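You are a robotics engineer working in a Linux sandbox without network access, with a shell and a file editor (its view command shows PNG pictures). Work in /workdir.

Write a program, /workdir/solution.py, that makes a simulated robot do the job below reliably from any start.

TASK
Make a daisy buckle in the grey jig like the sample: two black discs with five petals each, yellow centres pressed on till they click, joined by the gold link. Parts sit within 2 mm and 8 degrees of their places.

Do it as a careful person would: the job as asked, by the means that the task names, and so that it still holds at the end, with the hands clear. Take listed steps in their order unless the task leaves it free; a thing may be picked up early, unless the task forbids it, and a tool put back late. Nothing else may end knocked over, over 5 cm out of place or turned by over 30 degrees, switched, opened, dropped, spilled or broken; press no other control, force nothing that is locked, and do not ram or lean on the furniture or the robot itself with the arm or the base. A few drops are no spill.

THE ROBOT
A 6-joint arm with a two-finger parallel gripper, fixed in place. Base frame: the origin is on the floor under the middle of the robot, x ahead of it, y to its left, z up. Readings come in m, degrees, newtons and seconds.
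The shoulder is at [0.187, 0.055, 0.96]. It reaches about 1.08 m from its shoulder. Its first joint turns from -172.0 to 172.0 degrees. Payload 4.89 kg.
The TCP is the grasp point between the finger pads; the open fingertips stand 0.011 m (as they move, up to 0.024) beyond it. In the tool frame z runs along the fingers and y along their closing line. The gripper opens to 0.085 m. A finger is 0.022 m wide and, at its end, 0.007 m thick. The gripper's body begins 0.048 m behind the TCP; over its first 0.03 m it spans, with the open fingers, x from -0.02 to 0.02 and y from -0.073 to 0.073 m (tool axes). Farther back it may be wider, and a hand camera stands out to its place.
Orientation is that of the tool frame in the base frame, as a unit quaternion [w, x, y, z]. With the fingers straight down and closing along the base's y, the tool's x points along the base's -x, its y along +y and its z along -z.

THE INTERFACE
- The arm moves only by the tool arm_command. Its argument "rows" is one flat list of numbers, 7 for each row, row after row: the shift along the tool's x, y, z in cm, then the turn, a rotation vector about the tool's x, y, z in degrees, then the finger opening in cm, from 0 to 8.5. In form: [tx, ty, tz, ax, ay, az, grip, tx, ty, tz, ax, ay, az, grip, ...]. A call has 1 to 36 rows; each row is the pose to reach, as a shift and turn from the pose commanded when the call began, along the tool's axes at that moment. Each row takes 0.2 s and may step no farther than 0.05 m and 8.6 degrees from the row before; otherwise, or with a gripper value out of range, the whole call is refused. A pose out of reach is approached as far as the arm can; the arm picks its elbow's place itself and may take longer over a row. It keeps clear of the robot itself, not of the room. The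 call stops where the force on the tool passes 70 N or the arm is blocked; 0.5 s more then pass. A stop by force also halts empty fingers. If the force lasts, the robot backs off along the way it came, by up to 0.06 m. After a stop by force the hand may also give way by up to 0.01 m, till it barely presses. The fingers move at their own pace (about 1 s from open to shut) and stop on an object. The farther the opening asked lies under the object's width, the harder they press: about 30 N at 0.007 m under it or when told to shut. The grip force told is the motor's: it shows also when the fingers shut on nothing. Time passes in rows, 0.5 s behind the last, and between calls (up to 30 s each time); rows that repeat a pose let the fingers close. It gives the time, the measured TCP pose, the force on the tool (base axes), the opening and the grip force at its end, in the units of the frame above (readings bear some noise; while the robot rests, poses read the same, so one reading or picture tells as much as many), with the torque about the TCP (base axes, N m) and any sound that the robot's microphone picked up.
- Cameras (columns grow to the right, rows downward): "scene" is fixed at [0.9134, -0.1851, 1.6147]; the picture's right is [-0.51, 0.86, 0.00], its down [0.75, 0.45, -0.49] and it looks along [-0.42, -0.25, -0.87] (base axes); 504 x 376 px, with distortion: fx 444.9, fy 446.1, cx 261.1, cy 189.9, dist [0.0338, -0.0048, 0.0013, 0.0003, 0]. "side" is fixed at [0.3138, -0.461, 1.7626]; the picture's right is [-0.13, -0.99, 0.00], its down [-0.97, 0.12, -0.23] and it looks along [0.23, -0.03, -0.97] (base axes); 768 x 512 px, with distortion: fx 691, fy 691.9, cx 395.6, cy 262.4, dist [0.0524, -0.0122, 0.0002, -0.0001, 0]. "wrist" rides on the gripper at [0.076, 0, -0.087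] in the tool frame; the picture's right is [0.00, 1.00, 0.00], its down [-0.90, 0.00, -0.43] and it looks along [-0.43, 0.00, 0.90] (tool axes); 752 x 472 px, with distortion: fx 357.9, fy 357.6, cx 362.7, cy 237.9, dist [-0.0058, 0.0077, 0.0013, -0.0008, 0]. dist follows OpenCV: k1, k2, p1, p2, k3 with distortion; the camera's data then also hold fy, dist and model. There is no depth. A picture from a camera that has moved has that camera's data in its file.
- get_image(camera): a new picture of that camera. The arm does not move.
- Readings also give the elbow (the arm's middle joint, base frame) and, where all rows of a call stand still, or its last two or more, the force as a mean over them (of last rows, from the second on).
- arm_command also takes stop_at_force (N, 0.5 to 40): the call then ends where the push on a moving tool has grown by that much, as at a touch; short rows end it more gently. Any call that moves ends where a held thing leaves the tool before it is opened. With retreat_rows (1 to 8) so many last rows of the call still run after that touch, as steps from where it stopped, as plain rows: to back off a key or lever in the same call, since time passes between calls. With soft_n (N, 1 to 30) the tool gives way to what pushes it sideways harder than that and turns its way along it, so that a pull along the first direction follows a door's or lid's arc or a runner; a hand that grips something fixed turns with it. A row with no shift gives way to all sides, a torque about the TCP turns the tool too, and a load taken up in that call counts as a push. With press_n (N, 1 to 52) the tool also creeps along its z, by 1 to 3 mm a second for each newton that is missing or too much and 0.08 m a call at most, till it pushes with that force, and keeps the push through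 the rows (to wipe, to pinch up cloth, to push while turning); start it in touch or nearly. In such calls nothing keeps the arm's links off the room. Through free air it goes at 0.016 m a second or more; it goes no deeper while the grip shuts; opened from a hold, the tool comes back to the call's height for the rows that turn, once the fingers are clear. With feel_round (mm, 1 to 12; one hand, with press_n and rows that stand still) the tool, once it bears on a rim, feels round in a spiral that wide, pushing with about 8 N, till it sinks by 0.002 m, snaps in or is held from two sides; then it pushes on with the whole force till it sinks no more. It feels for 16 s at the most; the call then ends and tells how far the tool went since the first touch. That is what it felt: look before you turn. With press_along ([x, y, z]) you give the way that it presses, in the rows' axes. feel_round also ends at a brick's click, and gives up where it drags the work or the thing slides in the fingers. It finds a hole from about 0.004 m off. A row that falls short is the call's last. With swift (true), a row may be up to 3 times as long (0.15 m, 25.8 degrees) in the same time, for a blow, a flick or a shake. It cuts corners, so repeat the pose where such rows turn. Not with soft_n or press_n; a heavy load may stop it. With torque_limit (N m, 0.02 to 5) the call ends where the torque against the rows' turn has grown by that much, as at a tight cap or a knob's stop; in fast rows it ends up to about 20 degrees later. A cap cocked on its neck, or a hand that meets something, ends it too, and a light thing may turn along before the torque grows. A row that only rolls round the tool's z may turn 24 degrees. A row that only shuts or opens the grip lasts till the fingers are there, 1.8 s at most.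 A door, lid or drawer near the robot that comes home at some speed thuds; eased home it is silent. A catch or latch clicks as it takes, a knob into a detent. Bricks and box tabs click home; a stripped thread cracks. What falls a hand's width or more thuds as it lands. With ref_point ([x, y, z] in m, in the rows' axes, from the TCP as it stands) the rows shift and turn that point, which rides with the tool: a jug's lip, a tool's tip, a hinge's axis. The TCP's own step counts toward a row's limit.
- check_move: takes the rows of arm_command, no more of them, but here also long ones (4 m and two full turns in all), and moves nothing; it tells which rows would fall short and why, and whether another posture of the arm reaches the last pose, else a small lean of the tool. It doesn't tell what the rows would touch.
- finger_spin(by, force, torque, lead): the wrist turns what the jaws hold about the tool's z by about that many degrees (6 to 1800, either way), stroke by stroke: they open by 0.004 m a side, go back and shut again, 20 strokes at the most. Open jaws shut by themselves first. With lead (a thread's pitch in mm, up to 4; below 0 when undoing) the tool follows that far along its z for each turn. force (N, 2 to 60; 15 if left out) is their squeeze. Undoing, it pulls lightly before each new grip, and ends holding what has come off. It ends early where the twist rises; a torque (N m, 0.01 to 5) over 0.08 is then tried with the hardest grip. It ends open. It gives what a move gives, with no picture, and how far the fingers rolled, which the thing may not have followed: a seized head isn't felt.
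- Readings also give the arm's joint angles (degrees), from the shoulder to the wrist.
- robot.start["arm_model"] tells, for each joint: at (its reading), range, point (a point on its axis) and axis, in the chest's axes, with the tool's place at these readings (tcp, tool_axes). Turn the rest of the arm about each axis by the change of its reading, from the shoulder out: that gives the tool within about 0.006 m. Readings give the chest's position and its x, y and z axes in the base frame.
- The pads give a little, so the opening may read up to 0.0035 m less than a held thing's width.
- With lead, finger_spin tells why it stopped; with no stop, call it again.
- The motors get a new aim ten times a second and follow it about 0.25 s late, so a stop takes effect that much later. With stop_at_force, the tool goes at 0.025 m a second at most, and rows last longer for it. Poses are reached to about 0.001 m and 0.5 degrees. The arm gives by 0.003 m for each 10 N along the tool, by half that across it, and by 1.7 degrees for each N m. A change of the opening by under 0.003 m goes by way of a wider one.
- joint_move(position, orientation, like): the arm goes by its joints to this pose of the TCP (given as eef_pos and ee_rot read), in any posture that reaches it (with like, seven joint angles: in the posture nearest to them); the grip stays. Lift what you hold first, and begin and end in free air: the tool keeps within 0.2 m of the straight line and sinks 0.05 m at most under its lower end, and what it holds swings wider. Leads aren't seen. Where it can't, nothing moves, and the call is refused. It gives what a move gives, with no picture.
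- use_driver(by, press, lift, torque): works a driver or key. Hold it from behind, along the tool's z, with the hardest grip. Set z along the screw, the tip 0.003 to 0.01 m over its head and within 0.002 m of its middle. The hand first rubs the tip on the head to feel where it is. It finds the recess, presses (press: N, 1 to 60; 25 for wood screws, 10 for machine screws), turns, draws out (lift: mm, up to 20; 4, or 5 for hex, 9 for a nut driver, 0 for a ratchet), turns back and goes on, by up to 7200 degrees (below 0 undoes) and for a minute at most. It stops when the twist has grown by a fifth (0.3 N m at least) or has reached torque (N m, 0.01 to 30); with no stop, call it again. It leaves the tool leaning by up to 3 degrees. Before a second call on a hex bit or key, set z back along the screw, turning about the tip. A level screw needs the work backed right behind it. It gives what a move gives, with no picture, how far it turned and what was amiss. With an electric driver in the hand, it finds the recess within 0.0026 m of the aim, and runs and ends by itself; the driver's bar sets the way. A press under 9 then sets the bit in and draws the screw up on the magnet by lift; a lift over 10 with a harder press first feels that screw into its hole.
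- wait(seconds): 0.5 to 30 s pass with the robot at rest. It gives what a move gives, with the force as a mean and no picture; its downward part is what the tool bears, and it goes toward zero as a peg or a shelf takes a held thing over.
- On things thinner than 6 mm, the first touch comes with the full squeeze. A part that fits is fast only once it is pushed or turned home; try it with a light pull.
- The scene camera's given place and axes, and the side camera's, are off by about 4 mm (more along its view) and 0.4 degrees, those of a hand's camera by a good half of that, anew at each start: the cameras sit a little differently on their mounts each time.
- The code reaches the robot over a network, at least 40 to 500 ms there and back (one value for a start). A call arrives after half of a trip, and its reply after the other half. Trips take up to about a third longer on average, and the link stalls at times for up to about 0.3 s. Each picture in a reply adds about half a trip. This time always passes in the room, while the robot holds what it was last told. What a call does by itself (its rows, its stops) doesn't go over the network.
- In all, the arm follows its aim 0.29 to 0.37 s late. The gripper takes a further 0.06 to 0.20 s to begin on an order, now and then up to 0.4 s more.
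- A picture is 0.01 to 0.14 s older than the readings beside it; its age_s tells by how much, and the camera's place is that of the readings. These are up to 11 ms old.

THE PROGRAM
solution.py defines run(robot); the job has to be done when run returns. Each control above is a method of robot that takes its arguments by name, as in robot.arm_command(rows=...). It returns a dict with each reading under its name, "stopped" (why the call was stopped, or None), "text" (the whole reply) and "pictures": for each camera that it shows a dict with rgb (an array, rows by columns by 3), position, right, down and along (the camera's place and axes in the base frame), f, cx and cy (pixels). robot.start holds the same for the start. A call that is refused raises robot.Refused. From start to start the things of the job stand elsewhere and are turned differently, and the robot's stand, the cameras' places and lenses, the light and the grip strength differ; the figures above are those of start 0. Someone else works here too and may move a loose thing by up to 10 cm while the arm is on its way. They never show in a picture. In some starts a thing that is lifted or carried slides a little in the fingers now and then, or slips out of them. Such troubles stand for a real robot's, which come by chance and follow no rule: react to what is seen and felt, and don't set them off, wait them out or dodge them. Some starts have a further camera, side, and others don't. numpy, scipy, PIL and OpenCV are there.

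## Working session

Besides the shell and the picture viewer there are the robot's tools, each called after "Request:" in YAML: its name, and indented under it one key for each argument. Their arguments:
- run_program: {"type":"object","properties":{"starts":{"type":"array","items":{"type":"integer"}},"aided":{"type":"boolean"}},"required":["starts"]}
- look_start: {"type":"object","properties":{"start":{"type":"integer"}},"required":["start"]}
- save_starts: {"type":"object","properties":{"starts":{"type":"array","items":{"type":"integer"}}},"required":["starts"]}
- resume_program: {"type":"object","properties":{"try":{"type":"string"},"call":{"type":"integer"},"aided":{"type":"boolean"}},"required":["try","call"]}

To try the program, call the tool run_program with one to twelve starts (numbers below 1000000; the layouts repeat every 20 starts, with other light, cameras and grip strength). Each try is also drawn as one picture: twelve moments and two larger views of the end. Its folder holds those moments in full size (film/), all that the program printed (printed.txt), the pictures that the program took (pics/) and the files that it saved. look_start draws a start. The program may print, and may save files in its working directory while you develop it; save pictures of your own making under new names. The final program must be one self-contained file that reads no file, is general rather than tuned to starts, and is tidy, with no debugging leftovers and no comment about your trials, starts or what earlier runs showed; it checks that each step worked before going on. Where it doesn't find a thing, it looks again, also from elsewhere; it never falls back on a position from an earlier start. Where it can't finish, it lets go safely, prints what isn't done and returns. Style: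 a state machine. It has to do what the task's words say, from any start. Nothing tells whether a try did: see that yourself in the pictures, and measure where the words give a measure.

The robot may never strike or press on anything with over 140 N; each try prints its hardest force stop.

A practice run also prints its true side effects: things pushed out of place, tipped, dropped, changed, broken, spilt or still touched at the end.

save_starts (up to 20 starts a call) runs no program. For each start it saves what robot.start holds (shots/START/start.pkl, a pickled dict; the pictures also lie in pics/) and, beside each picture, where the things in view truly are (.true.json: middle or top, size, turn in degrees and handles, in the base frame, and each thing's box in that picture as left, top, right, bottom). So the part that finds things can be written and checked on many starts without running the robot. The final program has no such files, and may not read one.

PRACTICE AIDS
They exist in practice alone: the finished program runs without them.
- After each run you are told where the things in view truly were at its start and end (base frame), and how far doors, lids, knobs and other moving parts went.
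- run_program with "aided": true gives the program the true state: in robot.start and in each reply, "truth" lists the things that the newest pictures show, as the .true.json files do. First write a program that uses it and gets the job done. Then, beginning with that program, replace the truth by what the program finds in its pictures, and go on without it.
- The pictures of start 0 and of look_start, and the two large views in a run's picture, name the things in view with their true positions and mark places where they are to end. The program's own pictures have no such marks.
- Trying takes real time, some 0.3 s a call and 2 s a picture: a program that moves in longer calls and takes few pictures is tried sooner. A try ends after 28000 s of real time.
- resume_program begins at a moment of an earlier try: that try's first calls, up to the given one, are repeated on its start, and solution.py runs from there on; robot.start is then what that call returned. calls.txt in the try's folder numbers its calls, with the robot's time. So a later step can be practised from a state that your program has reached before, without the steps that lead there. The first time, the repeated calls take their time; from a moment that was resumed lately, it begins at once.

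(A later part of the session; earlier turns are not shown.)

Request:
run_program:
  starts: [160,167,170,172,195,193,197,188]

```text
start 160: the program crashed; ended at 3003 s after 1728 calls; force stops 0; side effects: none; picture: runs/022_start160/film.png
truly, at the start (base frame, m): black buckle disc middle [0.539, -0.584, 0.757], turned -16.0 degrees; white petal middle [0.517, -0.172, 0.761], turned 140.0 degrees; white petal middle [0.498, -0.246, 0.761], turned 128.0 degrees; white petal middle [0.505, -0.294, 0.761], turned 32.0 degrees; white petal middle [0.48, -0.4, 0.755], turned -38.0 degrees; white petal middle [0.549, -0.144, 0.761], turned 14.0 degrees; black buckle disc middle [0.636, -0.62, 0.757], turned -90.0 degrees; white petal middle [0.555, -0.192, 0.761], turned 10.0 degrees; white petal middle [0.585, -0.268, 0.761], turned 90.0 degrees; white petal middle [0.554, -0.378, 0.755], turned 41.0 degrees; white petal middle [0.695, -0.182, 0.755], turned 151.0 degrees; white petal middle [0.694, -0.229, 0.755], turned 90.0 degrees; gold link middle [0.477, -0.482, 0.754], turned 128.0 degrees; yellow daisy centre middle [0.707, -0.264, 0.756], turned 98.0 degrees; yellow daisy centre middle [0.628, -0.348, 0.756], turned -2.0 degrees; petal tile middle [0.559, -0.216, 0.753], turned -81.0 degrees
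truly, at the end (base frame, m): black buckle disc middle [0.635, -0.497, 0.765], turned 90.0 degrees; white petal middle [0.619, -0.507, 0.769], turned -162.0 degrees; white petal middle [0.625, -0.489, 0.769], turned 126.0 degrees; white petal middle [0.531, -0.404, 0.755], turned 153.0 degrees; white petal middle [0.651, -0.508, 0.769], turned -18.0 degrees; white petal middle [0.646, -0.431, 0.769], turned -54.0 degrees; black buckle disc middle [0.636, -0.422, 0.765], turned -90.0 degrees; white petal middle [0.635, -0.519, 0.769], turned -88.0 degrees; white petal middle [0.635, -0.4, 0.769], turned 92.0 degrees; white petal middle [0.652, -0.412, 0.769], turned 17.0 degrees; white petal middle [0.619, -0.411, 0.769], turned 160.0 degrees; white petal middle [0.645, -0.489, 0.769], turned 55.0 degrees; gold link middle [0.477, -0.482, 0.754], turned 128.0 degrees; yellow daisy centre middle [0.707, -0.264, 0.756], turned 98.0 degrees; yellow daisy centre middle [0.623, -0.332, 0.756], turned 9.0 degrees; petal tile middle [0.559, -0.216, 0.753], turned -81.0 degrees
truly, parts that move: dial turns from 0 (shut) to 355 (open) degrees: 0 at the start, 0 to 0 on the way, 0 at the end
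l side 0.83 [-103.94   55.91    5.04] yaw 152 mark 1.0
[294] plan down lean 0 cost 0.00 w 9.90 19.90 yaw 151.57 to [ 531.01 -403.84  775.5 ] 151.57
[295] pre seen 1.00 d 0.05 shows True petal side 0.86 [-103.91   55.95    5.04] yaw 152 mark 0.0
[295] grip 10.10 want 9.90 err [-0.17  0.43 -0.2 ] [ 0.6 -0.7  0.2]
[295] STATE set_down
[295] down 1 [ 0.39 -0.04 -0.1 ] 10.10
[296] inspect True petal side 0.85 [-103.61   55.96    5.04] yaw 153 mark 0.0
[298] again petal side 0.85 [-103.61   55.96    5.04] yaw 153 mark 0.0
[298] again petal side 0.85 [-103.61   55.96    5.04] yaw 153 mark 1.0
[298] plan down lean 0 cost 0.00 w 9.90 19.90 yaw 152.67 to [ 531.01 -403.84  775.5 ] 152.67
[299] pre seen 1.00 d 0.41 shows True petal side 0.84 [-103.96   56.17    5.04] yaw 152 mark 0.0
[299] grip 10.10 want 9.90 err [ 0.   -0.52  0.4 ] [-0.3 -0.6  1.3]
[299] STATE set_down
[299] down 1 [ 0.3  -0.01  0.1 ] 10.10
[300] inspect True petal side 0.85 [-103.63   55.86    5.04] yaw 154 mark 0.0
END setbacks 7 transfers 63 pictures 301
Traceback (most recent call last):
  File "solution.py", line 1642, in run
    Job(robot).run()
    ~~~~~~~~~~~~~~^^
  File "solution.py", line 1209, in run
    state = state()
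  File "solution.py", line 1417, in inspect
    sides = [self.look(part.pose.p, part.pose.yaw + 90 + turned + np.array([0, 25, -25]), (-14, -6, -22), 160)
             ~~~~~~~~~^^^^^^^^^^^^^^^^^^^^^^^^^^^^^^^^^^^^^^^^^^^^^^^^^^^^^^^^^^^^^^^^^^^^^^^^^^^^^^^^^^^^^^^^
  File "solution.py", line 1293, in look
    return self.view_from(
           ~~~~~~~~~~~~~~^
  File "solution.py", line 1288, in view_from
    return self.view()
           ~~~~~~~~~^^
  File "solution.py", line 1280, in view
    debug_view(self, picture)  # DBG
    ~~~~~~~~~~^^^^^^^^^^^^^^^
  File "solution.py", line 1667, in debug_view
    raise RuntimeError("dev abort")
RuntimeError: dev abort

start 167: the program ran to its end; ended at 1370 s after 674 calls; force stops 0; side effects: none; picture: runs/022_start167/film.png
truly, at the start (base frame, m): black buckle disc middle [0.611, -0.7, 0.757], turned 45.0 degrees; white petal middle [0.582, -0.223, 0.755], turned 25.0 degrees; white petal middle [0.646, -0.278, 0.761], turned -3.0 degrees; white petal middle [0.582, -0.348, 0.755], turned -166.0 degrees; white petal middle [0.59, -0.528, 0.755], turned -22.0 degrees; white petal middle [0.715, -0.237, 0.761], turned -45.0 degrees; black buckle disc middle [0.723, -0.721, 0.757], turned -71.0 degrees; white petal middle [0.698, -0.274, 0.761], turned 7.0 degrees; white petal middle [0.713, -0.312, 0.761], turned 116.0 degrees; white petal middle [0.643, -0.459, 0.755], turned -72.0 degrees; white petal middle [0.746, -0.222, 0.761], turned 3.0 degrees; white petal middle [0.749, -0.27, 0.761], turned 8.0 degrees; gold link middle [0.573, -0.565, 0.754], turned -165.0 degrees; yellow daisy centre middle [0.785, -0.338, 0.762], turned 178.0 degrees; yellow daisy centre middle [0.786,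 -0.385, 0.762], turned -72.0 degrees; petal tile middle [0.7, -0.298, 0.753], turned -84.0 degrees
truly, at the end (base frame, m): black buckle disc middle [0.735, -0.522, 0.765], turned -90.0 degrees; white petal middle [0.734, -0.5, 0.769], turned 90.0 degrees; white petal middle [0.725, -0.53, 0.769], turned -125.0 degrees; white petal middle [0.751, -0.511, 0.769], turned 17.0 degrees; white petal middle [0.745, -0.59, 0.769], turned 55.0 degrees; white petal middle [0.751, -0.609, 0.769], turned -17.0 degrees; black buckle disc middle [0.735, -0.598, 0.765], turned 91.0 degrees; white petal middle [0.855, -0.629, 0.759], turned 167.0 degrees; white petal middle [0.719, -0.609, 0.769], turned -161.0 degrees; white petal middle [0.745, -0.53, 0.769], turned -54.0 degrees; white petal middle [0.842, -0.638, 0.755], turned -6.0 degrees; white petal middle [0.718, -0.511, 0.769], turned 163.0 degrees; gold link middle [0.573, -0.565, 0.754], turned -165.0 degrees; yellow daisy centre middle [0.785, -0.338, 0.762], turned 178.0 degrees; yellow daisy centre middle [0.786, -0.385, 0.762], turned -72.0 degrees; dial middle [0.855, -0.745, 0.798], turned to 0.0 degrees (shut 0.0, open 355.0)
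truly, parts that move: dial turns from 0 (shut) to 355 (open) degrees: 0 at the start, 0 to 0 on the way, 0 at the end
.97/0.6/2 d:0.82/0.6/1 p:0.97/0.4/1 p:0.97/0.6/0 p:0.96/0.1/1
[146] inspect True petal end 0.55 [105.65 -78.44   9.19] yaw -13 mark 0.0
[146] STATE survey
[0] tile [ 700.7 -298.3  750. ] 95.98706495187307 0.7700221282655594
[153] loose [('c', 0.83, 52, 223), ('c', 0.82, 52, 175), ('p', 0.76, 108, -80), ('c', 0.65, -157, -5)]
  seats d:0.93/0.1/1 p:0.97/0.1/1 p:0.96/0.2/1 p:0.97/0.9/1 p:0.96/0.4/0 p:0.97/0.6/2 d:0.81/0.5/1 p:0.97/0.4/2 p:0.97/0.6/0 p:0.97/0.1/1
[156] inspect True petal end 0.66 [107.49 -78.67   9.19] yaw -3 mark 0.0
[156] plan down lean -24 cost 17.12 w 13.37 23.37 yaw -63.41 to [ 620.12 -463.41  777.9 ] -123.41
[156] travel at 130
Setback: the hand came down on something
[156] STATE recover
[156] STATE survey
[156] travel at 130
[0] tile [ 700.76 -297.93  750.  ] 96.10251534753 0.7564808993114659
[162] loose [('c', 0.83, 51, 221), ('c', 0.83, 52, 176), ('p', 0.8, 107, -79), ('c', 0.64, -156, -3)]
  seats d:0.94/0.2/1 p:0.97/0.1/1 p:0.97/0.1/1 p:0.96/0.9/1 p:0.96/0.4/1 p:0.98/0.6/2 d:0.82/0.6/1 p:0.97/0.4/1 p:0.97/0.6/0 p:0.97/0.1/0
[165] inspect True petal side 0.64 [109.77 -77.58   5.04] yaw 2 mark 0.0
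[165] STATE survey
[0] tile [ 700.98 -298.27  750.  ] 95.93814069645852 0.6998741428975247
[171] loose [('c', 0.84, 50, 221), ('c', 0.82, 52, 174), ('p', 0.73, 109, -82)]
  seats d:0.94/0.4/1 p:0.97/0.1/1 p:0.97/0.1/1 p:0.97/0.9/1 p:0.96/0.4/1 p:0.97/0.6/1 d:0.80/0.5/1 p:0.97/0.4/1 p:0.96/0.6/0 p:0.97/0.1/1
[174] inspect True petal end 0.58 [105.39 -78.13   9.19] yaw -15 mark 0.0
[174] STATE survey
[0] tile [ 700.43 -298.48  750.  ] 95.96367860755957 0.8606492640203584
[181] loose [('p', 0.82, 109, -79), ('c', 0.82, 54, 221), ('c', 0.82, 52, 175), ('p', 0.64, 143, -186), ('d', 0.51, 112, 110), ('l', 0.44, -160, -6)]
  seats d:0.94/0.1/1 p:0.97/0.1/1 p:0.97/0.2/1 p:0.96/0.9/1 p:0.96/0.3/1 p:0.97/0.6/2 d:0.80/0.6/1 p:0.96/0.4/1 p:0.96/0.6/0 p:0.97/0.1/1
[184] inspect True petal end 0.57 [105.41 -77.94   9.19] yaw -14 mark 0.0
[184] STATE survey
[0] tile [ 700.71 -298.28  750.  ] 95.97525035831241 0.8024789515952822
[191] loose [('c', 0.83, 51, 223), ('c', 0.82, 52, 175), ('p', 0.75, 108, -80), ('c', 0.64, -156, -4)]
  seats d:0.95/0.2/1 p:0.97/0.1/1 p:0.97/0.2/1 p:0.97/0.9/1 p:0.96/0.3/1 p:0.97/0.6/2 d:0.81/0.6/1 p:0.97/0.4/1 p:0.96/0.6/0 p:0.96/0.1/1
[194] inspect True petal side 0.62 [110.04 -77.54   5.04] yaw 2 mark 0.0
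[194] STATE finish
[194] STATE report
Not done: 2 x petal, 2 x centre, 1 x link
END setbacks 6 transfers 17 pictures 194

start 170: the program crashed; ended at 2814 s after 1627 calls; force stops 0; side effects: none; picture: runs/022_start170/film.png
truly, at the start (base frame, m): black buckle disc middle [0.528, -0.607, 0.757], turned 13.0 degrees; white petal middle [0.549, -0.187, 0.761], turned -134.0 degrees; white petal middle [0.479, -0.207, 0.755], turned -133.0 degrees; white petal middle [0.499, -0.248, 0.755], turned 33.0 degrees; white petal middle [0.509, -0.453, 0.755], turned 71.0 degrees; white petal middle [0.589, -0.168, 0.761], turned 7.0 degrees; black buckle disc middle [0.636, -0.615, 0.757], turned -74.0 degrees; white petal middle [0.589, -0.216, 0.761], turned 2.0 degrees; white petal middle [0.583, -0.269, 0.761], turned 123.0 degrees; white petal middle [0.574, -0.318, 0.761], turned -84.0 degrees; white petal middle [0.662, -0.144, 0.761], turned 171.0 degrees; white petal middle [0.628, -0.205, 0.761], turned 105.0 degrees; gold link middle [0.455, -0.552, 0.754], turned 157.0 degrees; yellow daisy centre middle [0.642, -0.264, 0.762], turned 90.0 degrees; yellow daisy centre middle [0.545, -0.463, 0.756], turned 112.0 degrees; petal tile middle [0.59, -0.24, 0.753], turned -88.0 degrees
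truly, at the end (base frame, m): black buckle disc middle [0.635, -0.423, 0.765], turned -90.0 degrees; white petal middle [0.549, -0.187, 0.761], turned -134.0 degrees; white petal middle [0.645, -0.431, 0.769], turned -54.0 degrees; white petal middle [0.635, -0.52, 0.769], turned -89.0 degrees; white petal middle [0.499, -0.404, 0.755], turned -78.0 degrees; white petal middle [0.625, -0.431, 0.769], turned -126.0 degrees; black buckle disc middle [0.635, -0.498, 0.765], turned 90.0 degrees; white petal middle [0.644, -0.489, 0.769], turned 55.0 degrees; white petal middle [0.651, -0.412, 0.769], turned 18.0 degrees; white petal middle [0.529, -0.534, 0.755], turned -37.0 degrees; white petal middle [0.651, -0.509, 0.769], turned -17.0 degrees; white petal middle [0.635, -0.4, 0.769], turned 88.0 degrees; gold link middle [0.455, -0.552, 0.754], turned 157.0 degrees; yellow daisy centre middle [0.642, -0.264, 0.762], turned 90.0 degrees; yellow daisy centre middle [0.545, -0.463, 0.756], turned 112.0 degrees; petal tile middle [0.59, -0.24, 0.753], turned -88.0 degrees
truly, parts that move: dial turns from 0 (shut) to 355 (open) degrees: 0 at the start, 0 to 0 on the way, 0 at the end
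de 0.90 [-136.72   55.99    5.04] yaw -77 mark 1.0
[294] plan down lean 0 cost 0.45 w 9.90 19.90 yaw -77.35 to [ 499.08 -403.66  775.5 ] -107.35
[295] pre seen 1.00 d 0.71 shows True petal side 0.81 [-136.32   55.4     5.04] yaw -75 mark 0.0
[295] grip 9.70 want 9.90 err [-0.26  0.    0.1 ] [ 0.4  0.4 -0.6]
[295] STATE set_down
[295] down 1 [ 0.27 -0.19 -0.1 ] 9.70
[296] inspect True petal side 0.88 [-135.74   56.31    5.04] yaw -108 mark 0.0
[298] again petal side 0.88 [-135.75   56.31    5.04] yaw -108 mark 0.0
[298] again petal side 0.88 [-135.75   56.31    5.04] yaw -108 mark 1.0
[298] plan down lean 0 cost 0.02 w 9.90 19.90 yaw -108.10 to [ 499.08 -403.69  775.5 ] -78.10
[299] pre seen 1.00 d 0.65 shows True petal side 0.83 [-135.95   55.7     5.04] yaw -107 mark 0.0
[299] grip 10.20 want 9.90 err [ 0.76 -0.75  0.3 ] [ 0.2 -0.3 -0.4]
[299] STATE set_down
[299] down 1 [ 0.12 -0.04  0.2 ] 10.20
[300] inspect True petal side 0.89 [-135.9    55.85    5.04] yaw -79 mark 0.0
END setbacks 5 transfers 63 pictures 301
Traceback (most recent call last):
  File "solution.py", line 1642, in run
    Job(robot).run()
    ~~~~~~~~~~~~~~^^
  File "solution.py", line 1209, in run
    state = state()
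  File "solution.py", line 1417, in inspect
    sides = [self.look(part.pose.p, part.pose.yaw + 90 + turned + np.array([0, 25, -25]), (-14, -6, -22), 160)
             ~~~~~~~~~^^^^^^^^^^^^^^^^^^^^^^^^^^^^^^^^^^^^^^^^^^^^^^^^^^^^^^^^^^^^^^^^^^^^^^^^^^^^^^^^^^^^^^^^
  File "solution.py", line 1293, in look
    return self.view_from(
           ~~~~~~~~~~~~~~^
  File "solution.py", line 1288, in view_from
    return self.view()
           ~~~~~~~~~^^
  File "solution.py", line 1280, in view
    debug_view(self, picture)  # DBG
    ~~~~~~~~~~^^^^^^^^^^^^^^^
  File "solution.py", line 1667, in debug_view
    raise RuntimeError("dev abort")
RuntimeError: dev abort

start 172: the program crashed; ended at 3119 s after 1747 calls; force stops 0; side effects: none; picture: runs/022_start172/film.png
truly, at the start (base frame, m): black buckle disc middle [0.638, -0.54, 0.757], turned -141.0 degrees; white petal middle [0.618, -0.117, 0.761], turned 81.0 degrees; white petal middle [0.565, -0.22, 0.755], turned -172.0 degrees; white petal middle [0.613, -0.214, 0.761], turned 20.0 degrees; white petal middle [0.632, -0.337, 0.755], turned 107.0 degrees; white petal middle [0.756, -0.079, 0.755], turned -99.0 degrees; black buckle disc middle [0.734, -0.574, 0.757], turned -80.0 degrees; white petal middle [0.658, -0.177, 0.761], turned 5.0 degrees; white petal middle [0.658, -0.22, 0.761], turned 87.0 degrees; white petal middle [0.66, -0.385, 0.755], turned -169.0 degrees; white petal middle [0.749, -0.03, 0.755], turned -144.0 degrees; white petal middle [0.772, -0.165, 0.761], turned -28.0 degrees; gold link middle [0.607, -0.451, 0.754], turned -57.0 degrees; yellow daisy centre middle [0.738, -0.209, 0.762], turned -167.0 degrees; yellow daisy centre middle [0.787,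 -0.214, 0.756], turned -70.0 degrees
truly, at the end (base frame, m): black buckle disc middle [0.735, -0.372, 0.765], turned -89.0 degrees; white petal middle [0.618, -0.117, 0.761], turned 81.0 degrees; white petal middle [0.734, -0.35, 0.769], turned 92.0 degrees; white petal middle [0.613, -0.214, 0.761], turned 20.0 degrees; white petal middle [0.751, -0.362, 0.769], turned 18.0 degrees; white petal middle [0.744, -0.381, 0.769], turned -52.0 degrees; black buckle disc middle [0.735, -0.448, 0.765], turned 89.0 degrees; white petal middle [0.658, -0.177, 0.761], turned 5.0 degrees; white petal middle [0.658, -0.22, 0.761], turned 87.0 degrees; white petal middle [0.598, -0.354, 0.755], turned 175.0 degrees; white petal middle [0.751, -0.458, 0.769], turned -18.0 degrees; white petal middle [0.772, -0.165, 0.761], turned -28.0 degrees; gold link middle [0.607, -0.451, 0.754], turned -57.0 degrees; yellow daisy centre middle [0.738, -0.209, 0.762], turned -167.0 degrees; yellow daisy centre middle [0.787, -0.214, 0.756], turned -70.0 degrees; petal tile middle [0.691, -0.197, 0.753], turned -92.0 degrees
truly, parts that move: dial turns from 0 (shut) to 355 (open) degrees: 0 at the start, 0 to 0 on the way, 0 at the end
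 55 mark 1.0
[291] plan down lean 0 cost 0.00 w 9.90 19.90 yaw 55.33 to [ 599.08 -353.94  775.5 ] 145.33
[292] pre seen 1.00 d 0.77 shows True petal side 0.85 [-135.65   57.02    5.04] yaw 56 mark 0.0
[292] grip 10.10 want 9.90 err [0.33 0.82 0.4 ] [ 0.6 -0.1  0.2]
[292] STATE set_down
[292] down 1 [-0.14 -0.2  -0.5 ] 10.10
[293] inspect True petal side 0.81 [-136.11   56.02    5.04] yaw 145 mark 0.0
[295] again petal side 0.81 [-136.12   56.03    5.04] yaw 145 mark 0.0
[295] again petal side 0.81 [-136.12   56.03    5.04] yaw 145 mark 1.0
[295] plan down lean 0 cost 0.00 w 9.90 19.90 yaw 144.79 to [ 599.01 -353.96  775.5 ] -125.21
[296] pre seen 1.00 d 0.46 shows True petal side 0.83 [-136.45   55.71    5.04] yaw 146 mark 0.0
[296] grip 10.00 want 9.90 err [-0.16 -0.08 -0.1 ] [0.4 1.2 0.8]
[296] STATE set_down
[296] down 1 [ 0.25 -0.29  0.2 ] 10.00
[297] inspect True petal side 0.85 [-135.3    56.15    5.04] yaw -125 mark 0.0
[299] again petal side 0.85 [-135.3    56.14    5.04] yaw -125 mark 0.0
[299] again petal side 0.85 [-135.3    56.14    5.04] yaw -125 mark 1.0
[299] plan down lean 0 cost 0.00 w 9.90 19.90 yaw -125.16 to [ 599.05 -353.93  775.5 ] 174.84
[300] pre seen 1.00 d 0.53 shows True petal side 0.86 [-135.36   55.62    5.04] yaw -125 mark 0.0
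[300] grip 10.20 want 9.90 err [-0.01  0.31 -0.4 ] [-0.1  0.3 -0.6]
[300] STATE set_down
[300] down 1 [-0.4  -0.22 -0.2 ] 10.20
END setbacks 1 transfers 70 pictures 301
Traceback (most recent call last):
  File "solution.py", line 1642, in run
    Job(robot).run()
    ~~~~~~~~~~~~~~^^
  File "solution.py", line 1209, in run
    state = state()
  File "solution.py", line 1408, in inspect
    view = self.look_down(point)
  File "solution.py", line 1300, in look_down
    view = self.view_from(Pose(point + height * UP - R @ CAMERA_AT, R)
  File "solution.py", line 1288, in view_from
    return self.view()
           ~~~~~~~~~^^
  File "solution.py", line 1280, in view
    debug_view(self, picture)  # DBG
    ~~~~~~~~~~^^^^^^^^^^^^^^^
  File "solution.py", line 1667, in debug_view
    raise RuntimeError("dev abort")
RuntimeError: dev abort

start 195: the program crashed; ended at 3379 s after 1728 calls; force stops 0; side effects: none; picture: runs/022_start195/film.png
truly, at the start (base frame, m): black buckle disc middle [0.565, -0.635, 0.757], turned -43.0 degrees; white petal middle [0.692, -0.134, 0.755], turned -81.0 degrees; white petal middle [0.559, -0.304, 0.761], turned 139.0 degrees; white petal middle [0.524, -0.457, 0.755], turned 6.0 degrees; white petal middle [0.587, -0.412, 0.761], turned 18.0 degrees; white petal middle [0.627, -0.25, 0.761], turned -139.0 degrees; black buckle disc middle [0.681, -0.728, 0.757], turned -93.0 degrees; white petal middle [0.659, -0.291, 0.761], turned 23.0 degrees; white petal middle [0.639, -0.364, 0.761], turned 13.0 degrees; white petal middle [0.65, -0.448, 0.755], turned -167.0 degrees; white petal middle [0.69, -0.199, 0.755], turned -126.0 degrees; white petal middle [0.753, -0.239, 0.755], turned 87.0 degrees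; gold link middle [0.582, -0.475, 0.754], turned -33.0 degrees; yellow daisy centre middle [0.751, -0.39, 0.756], turned 148.0 degrees; yellow daisy centre middle [0.692, -0.412, 0.762], turned 90.0 degrees
truly, at the end (base frame, m): black buckle disc middle [0.686, -0.597, 0.765], turned 90.0 degrees; white petal middle [0.695, -0.531, 0.769], turned -52.0 degrees; white petal middle [0.559, -0.304, 0.761], turned 139.0 degrees; white petal middle [0.524, -0.457, 0.755], turned 6.0 degrees; white petal middle [0.587, -0.412, 0.761], turned 18.0 degrees; white petal middle [0.627, -0.25, 0.761], turned -139.0 degrees; black buckle disc middle [0.685, -0.522, 0.765], turned -90.0 degrees; white petal middle [0.659, -0.291, 0.761], turned 23.0 degrees; white petal middle [0.639, -0.364, 0.761], turned 13.0 degrees; white petal middle [0.662, -0.151, 0.755], turned 90.0 degrees; white petal middle [0.701, -0.607, 0.769], turned -19.0 degrees; white petal middle [0.762, -0.527, 0.755], turned 122.0 degrees; gold link middle [0.582, -0.475, 0.754], turned -33.0 degrees; yellow daisy centre middle [0.751, -0.39, 0.756], turned 148.0 degrees; yellow daisy centre middle [0.692, -0.412, 0.762], turned 90.0 degrees; gift box lid middle [0.815, -0.075, 0.756], turned 76.0 degrees
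truly, parts that move: dial turns from 0 (shut) to 355 (open) degrees: 0 at the start, 0 to 0 on the way, 0 at the end
1 mark 0.0
[293] again petal side 0.88 [-23.61 424.29   5.04] yaw -61 mark 1.0
[293] plan down lean 0 cost 0.48 w 9.90 19.90 yaw -60.62 to [ 656.37 -135.62  775.5 ] 179.38
[294] pre seen 1.00 d 0.21 shows True petal side 0.82 [-23.45 424.16   5.04] yaw -59 mark 0.0
[294] grip 10.10 want 9.90 err [ 0.84  0.41 -0.3 ] [-0.2 -0.1  0.2]
[294] STATE set_down
[294] down 1 [0.29 0.41 0.  ] 10.10
[295] inspect True petal side 0.83 [-22.91 424.42   5.04] yaw -180 mark 0.0
[297] again petal side 0.83 [-22.91 424.42   5.04] yaw -180 mark 0.0
[297] again petal side 0.83 [-22.91 424.42   5.04] yaw -180 mark 1.0
[297] plan down lean 0 cost 0.23 w 9.90 19.90 yaw 0.14 to [ 661.41 -151.72  775.5 ] -89.86
[298] pre seen 1.00 d 0.69 shows True petal side 0.81 [-22.23 424.27   5.04] yaw 178 mark 0.0
[298] grip 10.20 want 9.90 err [0.24 0.16 0.1 ] [ 0.2 -0.8  0.3]
[298] STATE set_down
[298] down 1 [ 0.58  0.57 -0.1 ] 10.20
[299] inspect True petal side 0.89 [-23.19 408.45   5.04] yaw 90 mark 0.0
END setbacks 2 transfers 67 pictures 301
Traceback (most recent call last):
  File "solution.py", line 1642, in run
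    Job(robot).run()
    ~~~~~~~~~~~~~~^^
  File "solution.py", line 1209, in run
    state = state()
  File "solution.py", line 1417, in inspect
    sides = [self.look(part.pose.p, part.pose.yaw + 90 + turned + np.array([0, 25, -25]), (-14, -6, -22), 160)
             ~~~~~~~~~^^^^^^^^^^^^^^^^^^^^^^^^^^^^^^^^^^^^^^^^^^^^^^^^^^^^^^^^^^^^^^^^^^^^^^^^^^^^^^^^^^^^^^^^
  File "solution.py", line 1293, in look
    return self.view_from(
           ~~~~~~~~~~~~~~^
  File "solution.py", line 1288, in view_from
    return self.view()
           ~~~~~~~~~^^
  File "solution.py", line 1280, in view
    debug_view(self, picture)  # DBG
    ~~~~~~~~~~^^^^^^^^^^^^^^^
  File "solution.py", line 1667, in debug_view
    raise RuntimeError("dev abort")
RuntimeError: dev abort

start 193: the program crashed; ended at 3185 s after 1731 calls; force stops 0; side effects: none; picture: runs/022_start193/film.png
truly, at the start (base frame, m): black buckle disc middle [0.602, -0.569, 0.757], turned 95.0 degrees; white petal middle [0.535, -0.106, 0.755], turned -106.0 degrees; white petal middle [0.587, -0.166, 0.761], turned -7.0 degrees; white petal middle [0.587, -0.214, 0.761], turned 10.0 degrees; white petal middle [0.579, -0.338, 0.755], turned 115.0 degrees; white petal middle [0.667, -0.021, 0.755], turned 77.0 degrees; black buckle disc middle [0.687, -0.58, 0.757], turned -70.0 degrees; white petal middle [0.626, -0.138, 0.761], turned 122.0 degrees; white petal middle [0.639, -0.214, 0.761], turned 13.0 degrees; white petal middle [0.639, -0.262, 0.761], turned 11.0 degrees; white petal middle [0.702, -0.076, 0.755], turned -170.0 degrees; white petal middle [0.754, -0.153, 0.755], turned -4.0 degrees; gold link middle [0.583, -0.393, 0.754], turned 79.0 degrees; yellow daisy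 centre middle [0.692, -0.214, 0.762], turned 90.0 degrees; yellow daisy centre middle [0.658, -0.3, 0.756], turned 48.0 degrees
truly, at the end (base frame, m): black buckle disc middle [0.685, -0.447, 0.765], turned 90.0 degrees; white petal middle [0.535, -0.106, 0.755], turned -106.0 degrees; white petal middle [0.587, -0.166, 0.761], turned -7.0 degrees; white petal middle [0.587, -0.214, 0.761], turned 10.0 degrees; white petal middle [0.579, -0.338, 0.755], turned 115.0 degrees; white petal middle [0.701, -0.361, 0.769], turned 16.0 degrees; black buckle disc middle [0.685, -0.372, 0.765], turned -90.0 degrees; white petal middle [0.626, -0.138, 0.761], turned 122.0 degrees; white petal middle [0.639, -0.214, 0.761], turned 13.0 degrees; white petal middle [0.639, -0.262, 0.761], turned 11.0 degrees; white petal middle [0.597, -0.018, 0.755], turned -110.0 degrees; white petal middle [0.701, -0.458, 0.769], turned -16.0 degrees; gold link middle [0.583, -0.393, 0.754], turned 79.0 degrees; yellow daisy centre middle [0.692, -0.214, 0.762], turned 90.0 degrees; yellow daisy centre middle [0.658, -0.3, 0.756], turned 48.0 degrees; petal tile middle [0.64, -0.19, 0.753], turned -88.0 degrees
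truly, parts that move: dial turns from 0 (shut) to 355 (open) degrees: 0 at the start, 0 to 0 on the way, 0 at the end
0
[291] again petal side 0.87 [-87.69 391.81   5.04] yaw -82 mark 0.0
[291] plan down lean 0 cost 0.00 w 9.90 19.90 yaw -81.55 to [596.93 -17.78 775.5 ] 8.45
[292] pre seen 1.00 d 0.85 shows True petal side 0.84 [-87.5  390.97   5.04] yaw -81 mark 0.0
[292] grip 10.10 want 9.90 err [-0.3  -0.59  0.2 ] [-0.4  0.   1.5]
[292] STATE set_down
[292] down 1 [ 0.05 -0.26  0.1 ] 10.10
[293] inspect True petal side 0.83 [-87.83 391.8    5.04] yaw 9 mark 0.0
[295] again petal side 0.83 [-87.87 391.8    5.04] yaw 9 mark 1.0
[295] again petal side 0.83 [-87.87 391.8    5.04] yaw 9 mark 0.0
[295] plan down lean 0 cost 0.00 w 9.90 19.90 yaw 9.01 to [596.93 -17.78 775.5 ] 9.01
[296] pre seen 1.00 d 0.71 shows True petal side 0.78 [-87.24 392.12   5.04] yaw 8 mark 0.0
[296] grip 10.00 want 9.90 err [-0.06 -0.12  0.6 ] [-0.1 -0.3 -0.4]
[296] STATE set_down
[296] down 1 [-0.35 -0.21 -0.  ] 10.00
[297] inspect True petal side 0.82 [-88.04 391.88   5.04] yaw 10 mark 0.0
[299] again petal side 0.82 [-88.05 391.88   5.04] yaw 10 mark 1.0
[299] again petal side 0.82 [-88.05 391.88   5.04] yaw 10 mark 0.0
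[299] plan down lean 0 cost 0.00 w 9.90 19.90 yaw 9.73 to [596.98 -17.85 775.5 ] -110.27
[300] pre seen 1.00 d 0.42 shows True petal side 0.81 [-87.63 391.83   5.04] yaw 9 mark 0.0
[300] grip 10.00 want 9.90 err [0.62 0.1  0.  ] [-0.1  0.8  0.2]
[300] STATE set_down
[300] down 1 [ 0.14 -0.37  0.  ] 10.00
END setbacks 1 transfers 70 pictures 301
Traceback (most recent call last):
  File "solution.py", line 1642, in run
    Job(robot).run()
    ~~~~~~~~~~~~~~^^
  File "solution.py", line 1209, in run
    state = state()
  File "solution.py", line 1408, in inspect
    view = self.look_down(point)
  File "solution.py", line 1300, in look_down
    view = self.view_from(Pose(point + height * UP - R @ CAMERA_AT, R)
  File "solution.py", line 1288, in view_from
    return self.view()
           ~~~~~~~~~^^
  File "solution.py", line 1280, in view
    debug_view(self, picture)  # DBG
    ~~~~~~~~~~^^^^^^^^^^^^^^^
  File "solution.py", line 1667, in debug_view
    raise RuntimeError("dev abort")
RuntimeError: dev abort

start 197: the program crashed; ended at 3438 s after 1812 calls; force stops 0; side effects: none; picture: runs/022_start197/film.png
truly, at the start (base frame, m): black buckle disc middle [0.563, -0.498, 0.757], turned -66.0 degrees; white petal middle [0.675, 0.059, 0.755], turned -107.0 degrees; white petal middle [0.601, -0.107, 0.761], turned -139.0 degrees; white petal middle [0.523, -0.183, 0.755], turned -144.0 degrees; white petal middle [0.578, -0.228, 0.761], turned 161.0 degrees; white petal middle [0.532, -0.051, 0.755], turned 27.0 degrees; black buckle disc middle [0.683, -0.501, 0.757], turned 18.0 degrees; white petal middle [0.646, -0.129, 0.761], turned 3.0 degrees; white petal middle [0.647, -0.177, 0.761], turned 14.0 degrees; white petal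 middle [0.656, -0.217, 0.761], turned 98.0 degrees; white petal middle [0.657, -0.003, 0.755], turned 85.0 degrees; white petal middle [0.743, -0.122, 0.755], turned -163.0 degrees; gold link middle [0.568, -0.303, 0.754], turned 176.0 degrees; yellow daisy centre middle [0.719, -0.191, 0.762], turned 100.0 degrees; yellow daisy centre middle [0.692, -0.242, 0.762], turned 51.0 degrees; petal tile middle [0.648, -0.153, 0.753], turned -88.0 degrees
truly, at the end (base frame, m): black buckle disc middle [0.685, -0.397, 0.765], turned 91.0 degrees; white petal middle [0.549, -0.48, 0.755], turned -58.0 degrees; white petal middle [0.601, -0.107, 0.761], turned -139.0 degrees; white petal middle [0.523, -0.183, 0.755], turned -144.0 degrees; white petal middle [0.549, -0.384, 0.755], turned -108.0 degrees; white petal middle [0.532, -0.051, 0.755], turned 27.0 degrees; black buckle disc middle [0.685, -0.322, 0.765], turned -91.0 degrees; white petal middle [0.701, -0.407, 0.769], turned -16.0 degrees; white petal middle [0.647, -0.177, 0.761], turned 14.0 degrees; white petal middle [0.656, -0.217, 0.761], turned 98.0 degrees; white petal middle [0.701, -0.312, 0.769], turned 16.0 degrees; white petal middle [0.669, -0.408, 0.769], turned -161.0 degrees; gold link middle [0.568, -0.303, 0.754], turned 176.0 degrees; yellow daisy centre middle [0.719, -0.191, 0.762], turned 100.0 degrees; yellow daisy centre middle [0.692, -0.242, 0.762], turned 51.0 degrees; sample easel middle [0.634, -0.66, 0.787], turned -120.0 degrees
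truly, parts that move: dial turns from 0 (shut) to 355 (open) degrees: 0 at the start, 0 to 0 on the way, 0 at the end
 lean 0 cost 0.00 w 9.90 19.90 yaw -29.61 to [ 548.55 -479.76  775.5 ] -149.61
[289] pre seen 1.00 d 0.67 shows True petal side 0.84 [-135.52 -120.12    5.04] yaw -31 mark 0.0
[289] grip 9.90 want 9.90 err [-0.71 -0.36 -0.4 ] [ 0.7  0.  -0.1]
[289] STATE set_down
[289] down 1 [ 0.57 -0.37 -0.  ] 9.90
[290] inspect True petal side 0.84 [-135.94 -120.08    5.04] yaw -149 mark 0.0
[292] again petal side 0.84 [-135.94 -120.08    5.04] yaw -149 mark 0.0
[292] again petal side 0.84 [-135.94 -120.08    5.04] yaw -149 mark 1.0
[292] plan down lean 0 cost 0.00 w 9.90 19.90 yaw -148.87 to [ 548.6  -479.76  775.5 ] 151.13
[293] pre seen 1.00 d 0.57 shows True petal side 0.85 [-136.28 -120.53    5.04] yaw -150 mark 0.0
[293] grip 10.10 want 9.90 err [-0.   -0.07  0.  ] [-0.5  0.  -0.8]
[293] STATE set_down
[293] down 1 [ 0.13 -0.18 -0.3 ] 10.10
[294] inspect True petal side 0.86 [-136.6  -119.72    5.04] yaw 152 mark 0.0
[296] again petal side 0.86 [-136.61 -119.72    5.04] yaw 152 mark 0.0
[296] again petal side 0.86 [-136.61 -119.72    5.04] yaw 152 mark 1.0
[296] plan down lean 0 cost 0.00 w 9.90 19.90 yaw 152.12 to [ 548.53 -479.83  775.5 ] -57.88
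[297] pre seen 1.00 d 0.50 shows True petal side 0.87 [-137.09 -119.59    5.04] yaw 151 mark 0.0
[297] grip 10.00 want 9.90 err [-0.89  0.07 -0.2 ] [ 0.7 -0.2 -0.2]
[297] STATE set_down
[297] down 1 [-0.03 -0.22 -0.4 ] 10.00
[298] inspect True petal side 0.83 [-136.13 -119.65    5.04] yaw -58 mark 0.0
[300] again petal side 0.83 [-136.13 -119.65    5.04] yaw -58 mark 0.0
[300] again petal side 0.83 [-136.13 -119.65    5.04] yaw -58 mark 1.0
[300] plan down lean 0 cost 0.00 w 9.90 19.90 yaw -57.51 to [ 548.57 -479.85  775.5 ] 2.49
END setbacks 3 transfers 69 pictures 301
Traceback (most recent call last):
  File "solution.py", line 1642, in run
    Job(robot).run()
    ~~~~~~~~~~~~~~^^
  File "solution.py", line 1209, in run
    state = state()
  File "solution.py", line 1444, in pick
    view = self.place.without_seated(self.view(), part.kind.tint)
                                     ~~~~~~~~~^^
  File "solution.py", line 1280, in view
    debug_view(self, picture)  # DBG
    ~~~~~~~~~~^^^^^^^^^^^^^^^
  File "solution.py", line 1667, in debug_view
    raise RuntimeError("dev abort")
RuntimeError: dev abort

start 188: the program crashed; ended at 3051 s after 1635 calls; force stops 0; side effects: none; picture: runs/022_start188/film.png
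truly, at the start (base frame, m): black buckle disc middle [0.521, -0.691, 0.757], turned -67.0 degrees; white petal middle [0.625, -0.121, 0.755], turned 0.0 degrees; white petal middle [0.482, -0.276, 0.755], turned 150.0 degrees; white petal middle [0.532, -0.365, 0.761], turned 10.0 degrees; white petal middle [0.459, -0.368, 0.755], turned -119.0 degrees; white petal middle [0.535, -0.211, 0.755], turned 142.0 degrees; black buckle disc middle [0.618, -0.718, 0.757], turned -77.0 degrees; white petal middle [0.584, -0.317, 0.761], turned 2.0 degrees; white petal middle [0.569, -0.369, 0.761], turned 113.0 degrees; white petal middle [0.584, -0.413, 0.761], turned 11.0 degrees; white petal middle [0.604, -0.162, 0.755], turned -50.0 degrees; white petal middle [0.626, -0.309, 0.761], turned -166.0 degrees; gold link middle [0.522, -0.563, 0.754], turned -12.0 degrees; yellow daisy centre middle [0.607, -0.365, 0.762], turned 60.0 degrees; yellow daisy centre middle [0.634, -0.461, 0.756], turned 77.0 degrees; petal tile middle [0.585, -0.341, 0.753], turned -89.0 degrees
truly, at the end (base frame, m): black buckle disc middle [0.635, -0.522, 0.765], turned -89.0 degrees; white petal middle [0.651, -0.609, 0.769], turned -19.0 degrees; white petal middle [0.643, -0.168, 0.755], turned -88.0 degrees; white petal middle [0.532, -0.365, 0.761], turned 10.0 degrees; white petal middle [0.459, -0.368, 0.755], turned -119.0 degrees; white petal middle [0.618, -0.511, 0.769], turned 165.0 degrees; black buckle disc middle [0.635, -0.598, 0.765], turned 89.0 degrees; white petal middle [0.685, -0.54, 0.755], turned 52.0 degrees; white petal middle [0.569, -0.369, 0.761], turned 113.0 degrees; white petal middle [0.584, -0.413, 0.761], turned 11.0 degrees; white petal middle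 [0.645, -0.53, 0.769], turned -52.0 degrees; white petal middle [0.65, -0.511, 0.769], turned 20.0 degrees; gold link middle [0.522, -0.563, 0.754], turned -12.0 degrees; yellow daisy centre middle [0.607, -0.365, 0.762], turned 60.0 degrees; yellow daisy centre middle [0.634, -0.461, 0.756], turned 77.0 degrees; gift box middle [0.795, -0.185, 0.763], turned 107.0 degrees
truly, parts that move: dial turns from 0 (shut) to 355 (open) degrees: 0 at the start, 0 to 0 on the way, 0 at the end
[  7.92 391.51   5.04] yaw -90 mark 1.0
[288] plan down lean 0 cost 0.39 w 9.90 19.90 yaw 90.38 to [ 643.16 -167.76  775.5 ] -119.62
[289] pre seen 1.00 d 0.84 shows True petal side 0.85 [  7.9  392.35   5.04] yaw -89 mark 0.0
[289] grip 10.10 want 9.90 err [0.21 0.33 0.4 ] [-0.7  0.2  0.4]
[289] STATE set_down
[289] down 1 [ 0.3  -0.36 -0.1 ] 10.10
[290] inspect True petal side 0.86 [  8.36 391.87   5.04] yaw 61 mark 0.0
[292] again petal side 0.86 [  8.36 391.88   5.04] yaw 61 mark 0.0
[292] again petal side 0.86 [  8.36 391.88   5.04] yaw 61 mark 1.0
[292] plan down lean 0 cost 0.26 w 9.90 19.90 yaw -119.12 to [ 643.16 -167.71  775.5 ] -59.12
[293] pre seen 1.00 d 0.15 shows True petal side 0.71 [  8.37 392.02   5.04] yaw 60 mark 0.0
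[293] grip 10.10 want 9.90 err [0.08 0.18 0.4 ] [-0.2  0.3  0.1]
[293] STATE set_down
[293] down 1 [ 0.37 -0.24 -0.1 ] 10.10
[294] inspect True petal side 0.85 [  8.5  391.75   5.04] yaw 122 mark 0.0
[296] again petal side 0.85 [  8.51 391.73   5.04] yaw 122 mark 0.0
[296] again petal side 0.85 [  8.51 391.73   5.04] yaw 122 mark 1.0
[296] plan down lean 0 cost 0.03 w 9.90 19.90 yaw -57.78 to [ 643.07 -167.73  775.5 ] 92.22
[297] pre seen 1.00 d 0.18 shows True petal side 0.80 [  8.37 391.84   5.04] yaw 120 mark 0.0
[297] grip 10.10 want 9.90 err [0.13 0.18 0.1 ] [-0.2  0.4  0.2]
[297] STATE set_down
[297] down 1 [0.11 0.41 0.  ] 10.10
[298] inspect True petal side 0.90 [  8.22 391.98   5.04] yaw -88 mark 0.0
[300] again petal side 0.90 [  8.22 391.98   5.04] yaw -88 mark 0.0
[300] again petal side 0.90 [  8.22 391.98   5.04] yaw -88 mark 1.0
[300] plan down lean 0 cost 0.46 w 9.90 19.90 yaw -87.51 to [ 642.82 -159.74  775.5 ] 92.49
END setbacks 2 transfers 67 pictures 301
Traceback (most recent call last):
  File "solution.py", line 1642, in run
    Job(robot).run()
    ~~~~~~~~~~~~~~^^
  File "solution.py", line 1209, in run
    state = state()
  File "solution.py", line 1444, in pick
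    view = self.place.without_seated(self.view(), part.kind.tint)
                                     ~~~~~~~~~^^
  File "solution.py", line 1280, in view
    debug_view(self, picture)  # DBG
    ~~~~~~~~~~^^^^^^^^^^^^^^^
  File "solution.py", line 1667, in debug_view
    raise RuntimeError("dev abort")
RuntimeError: dev abort
```

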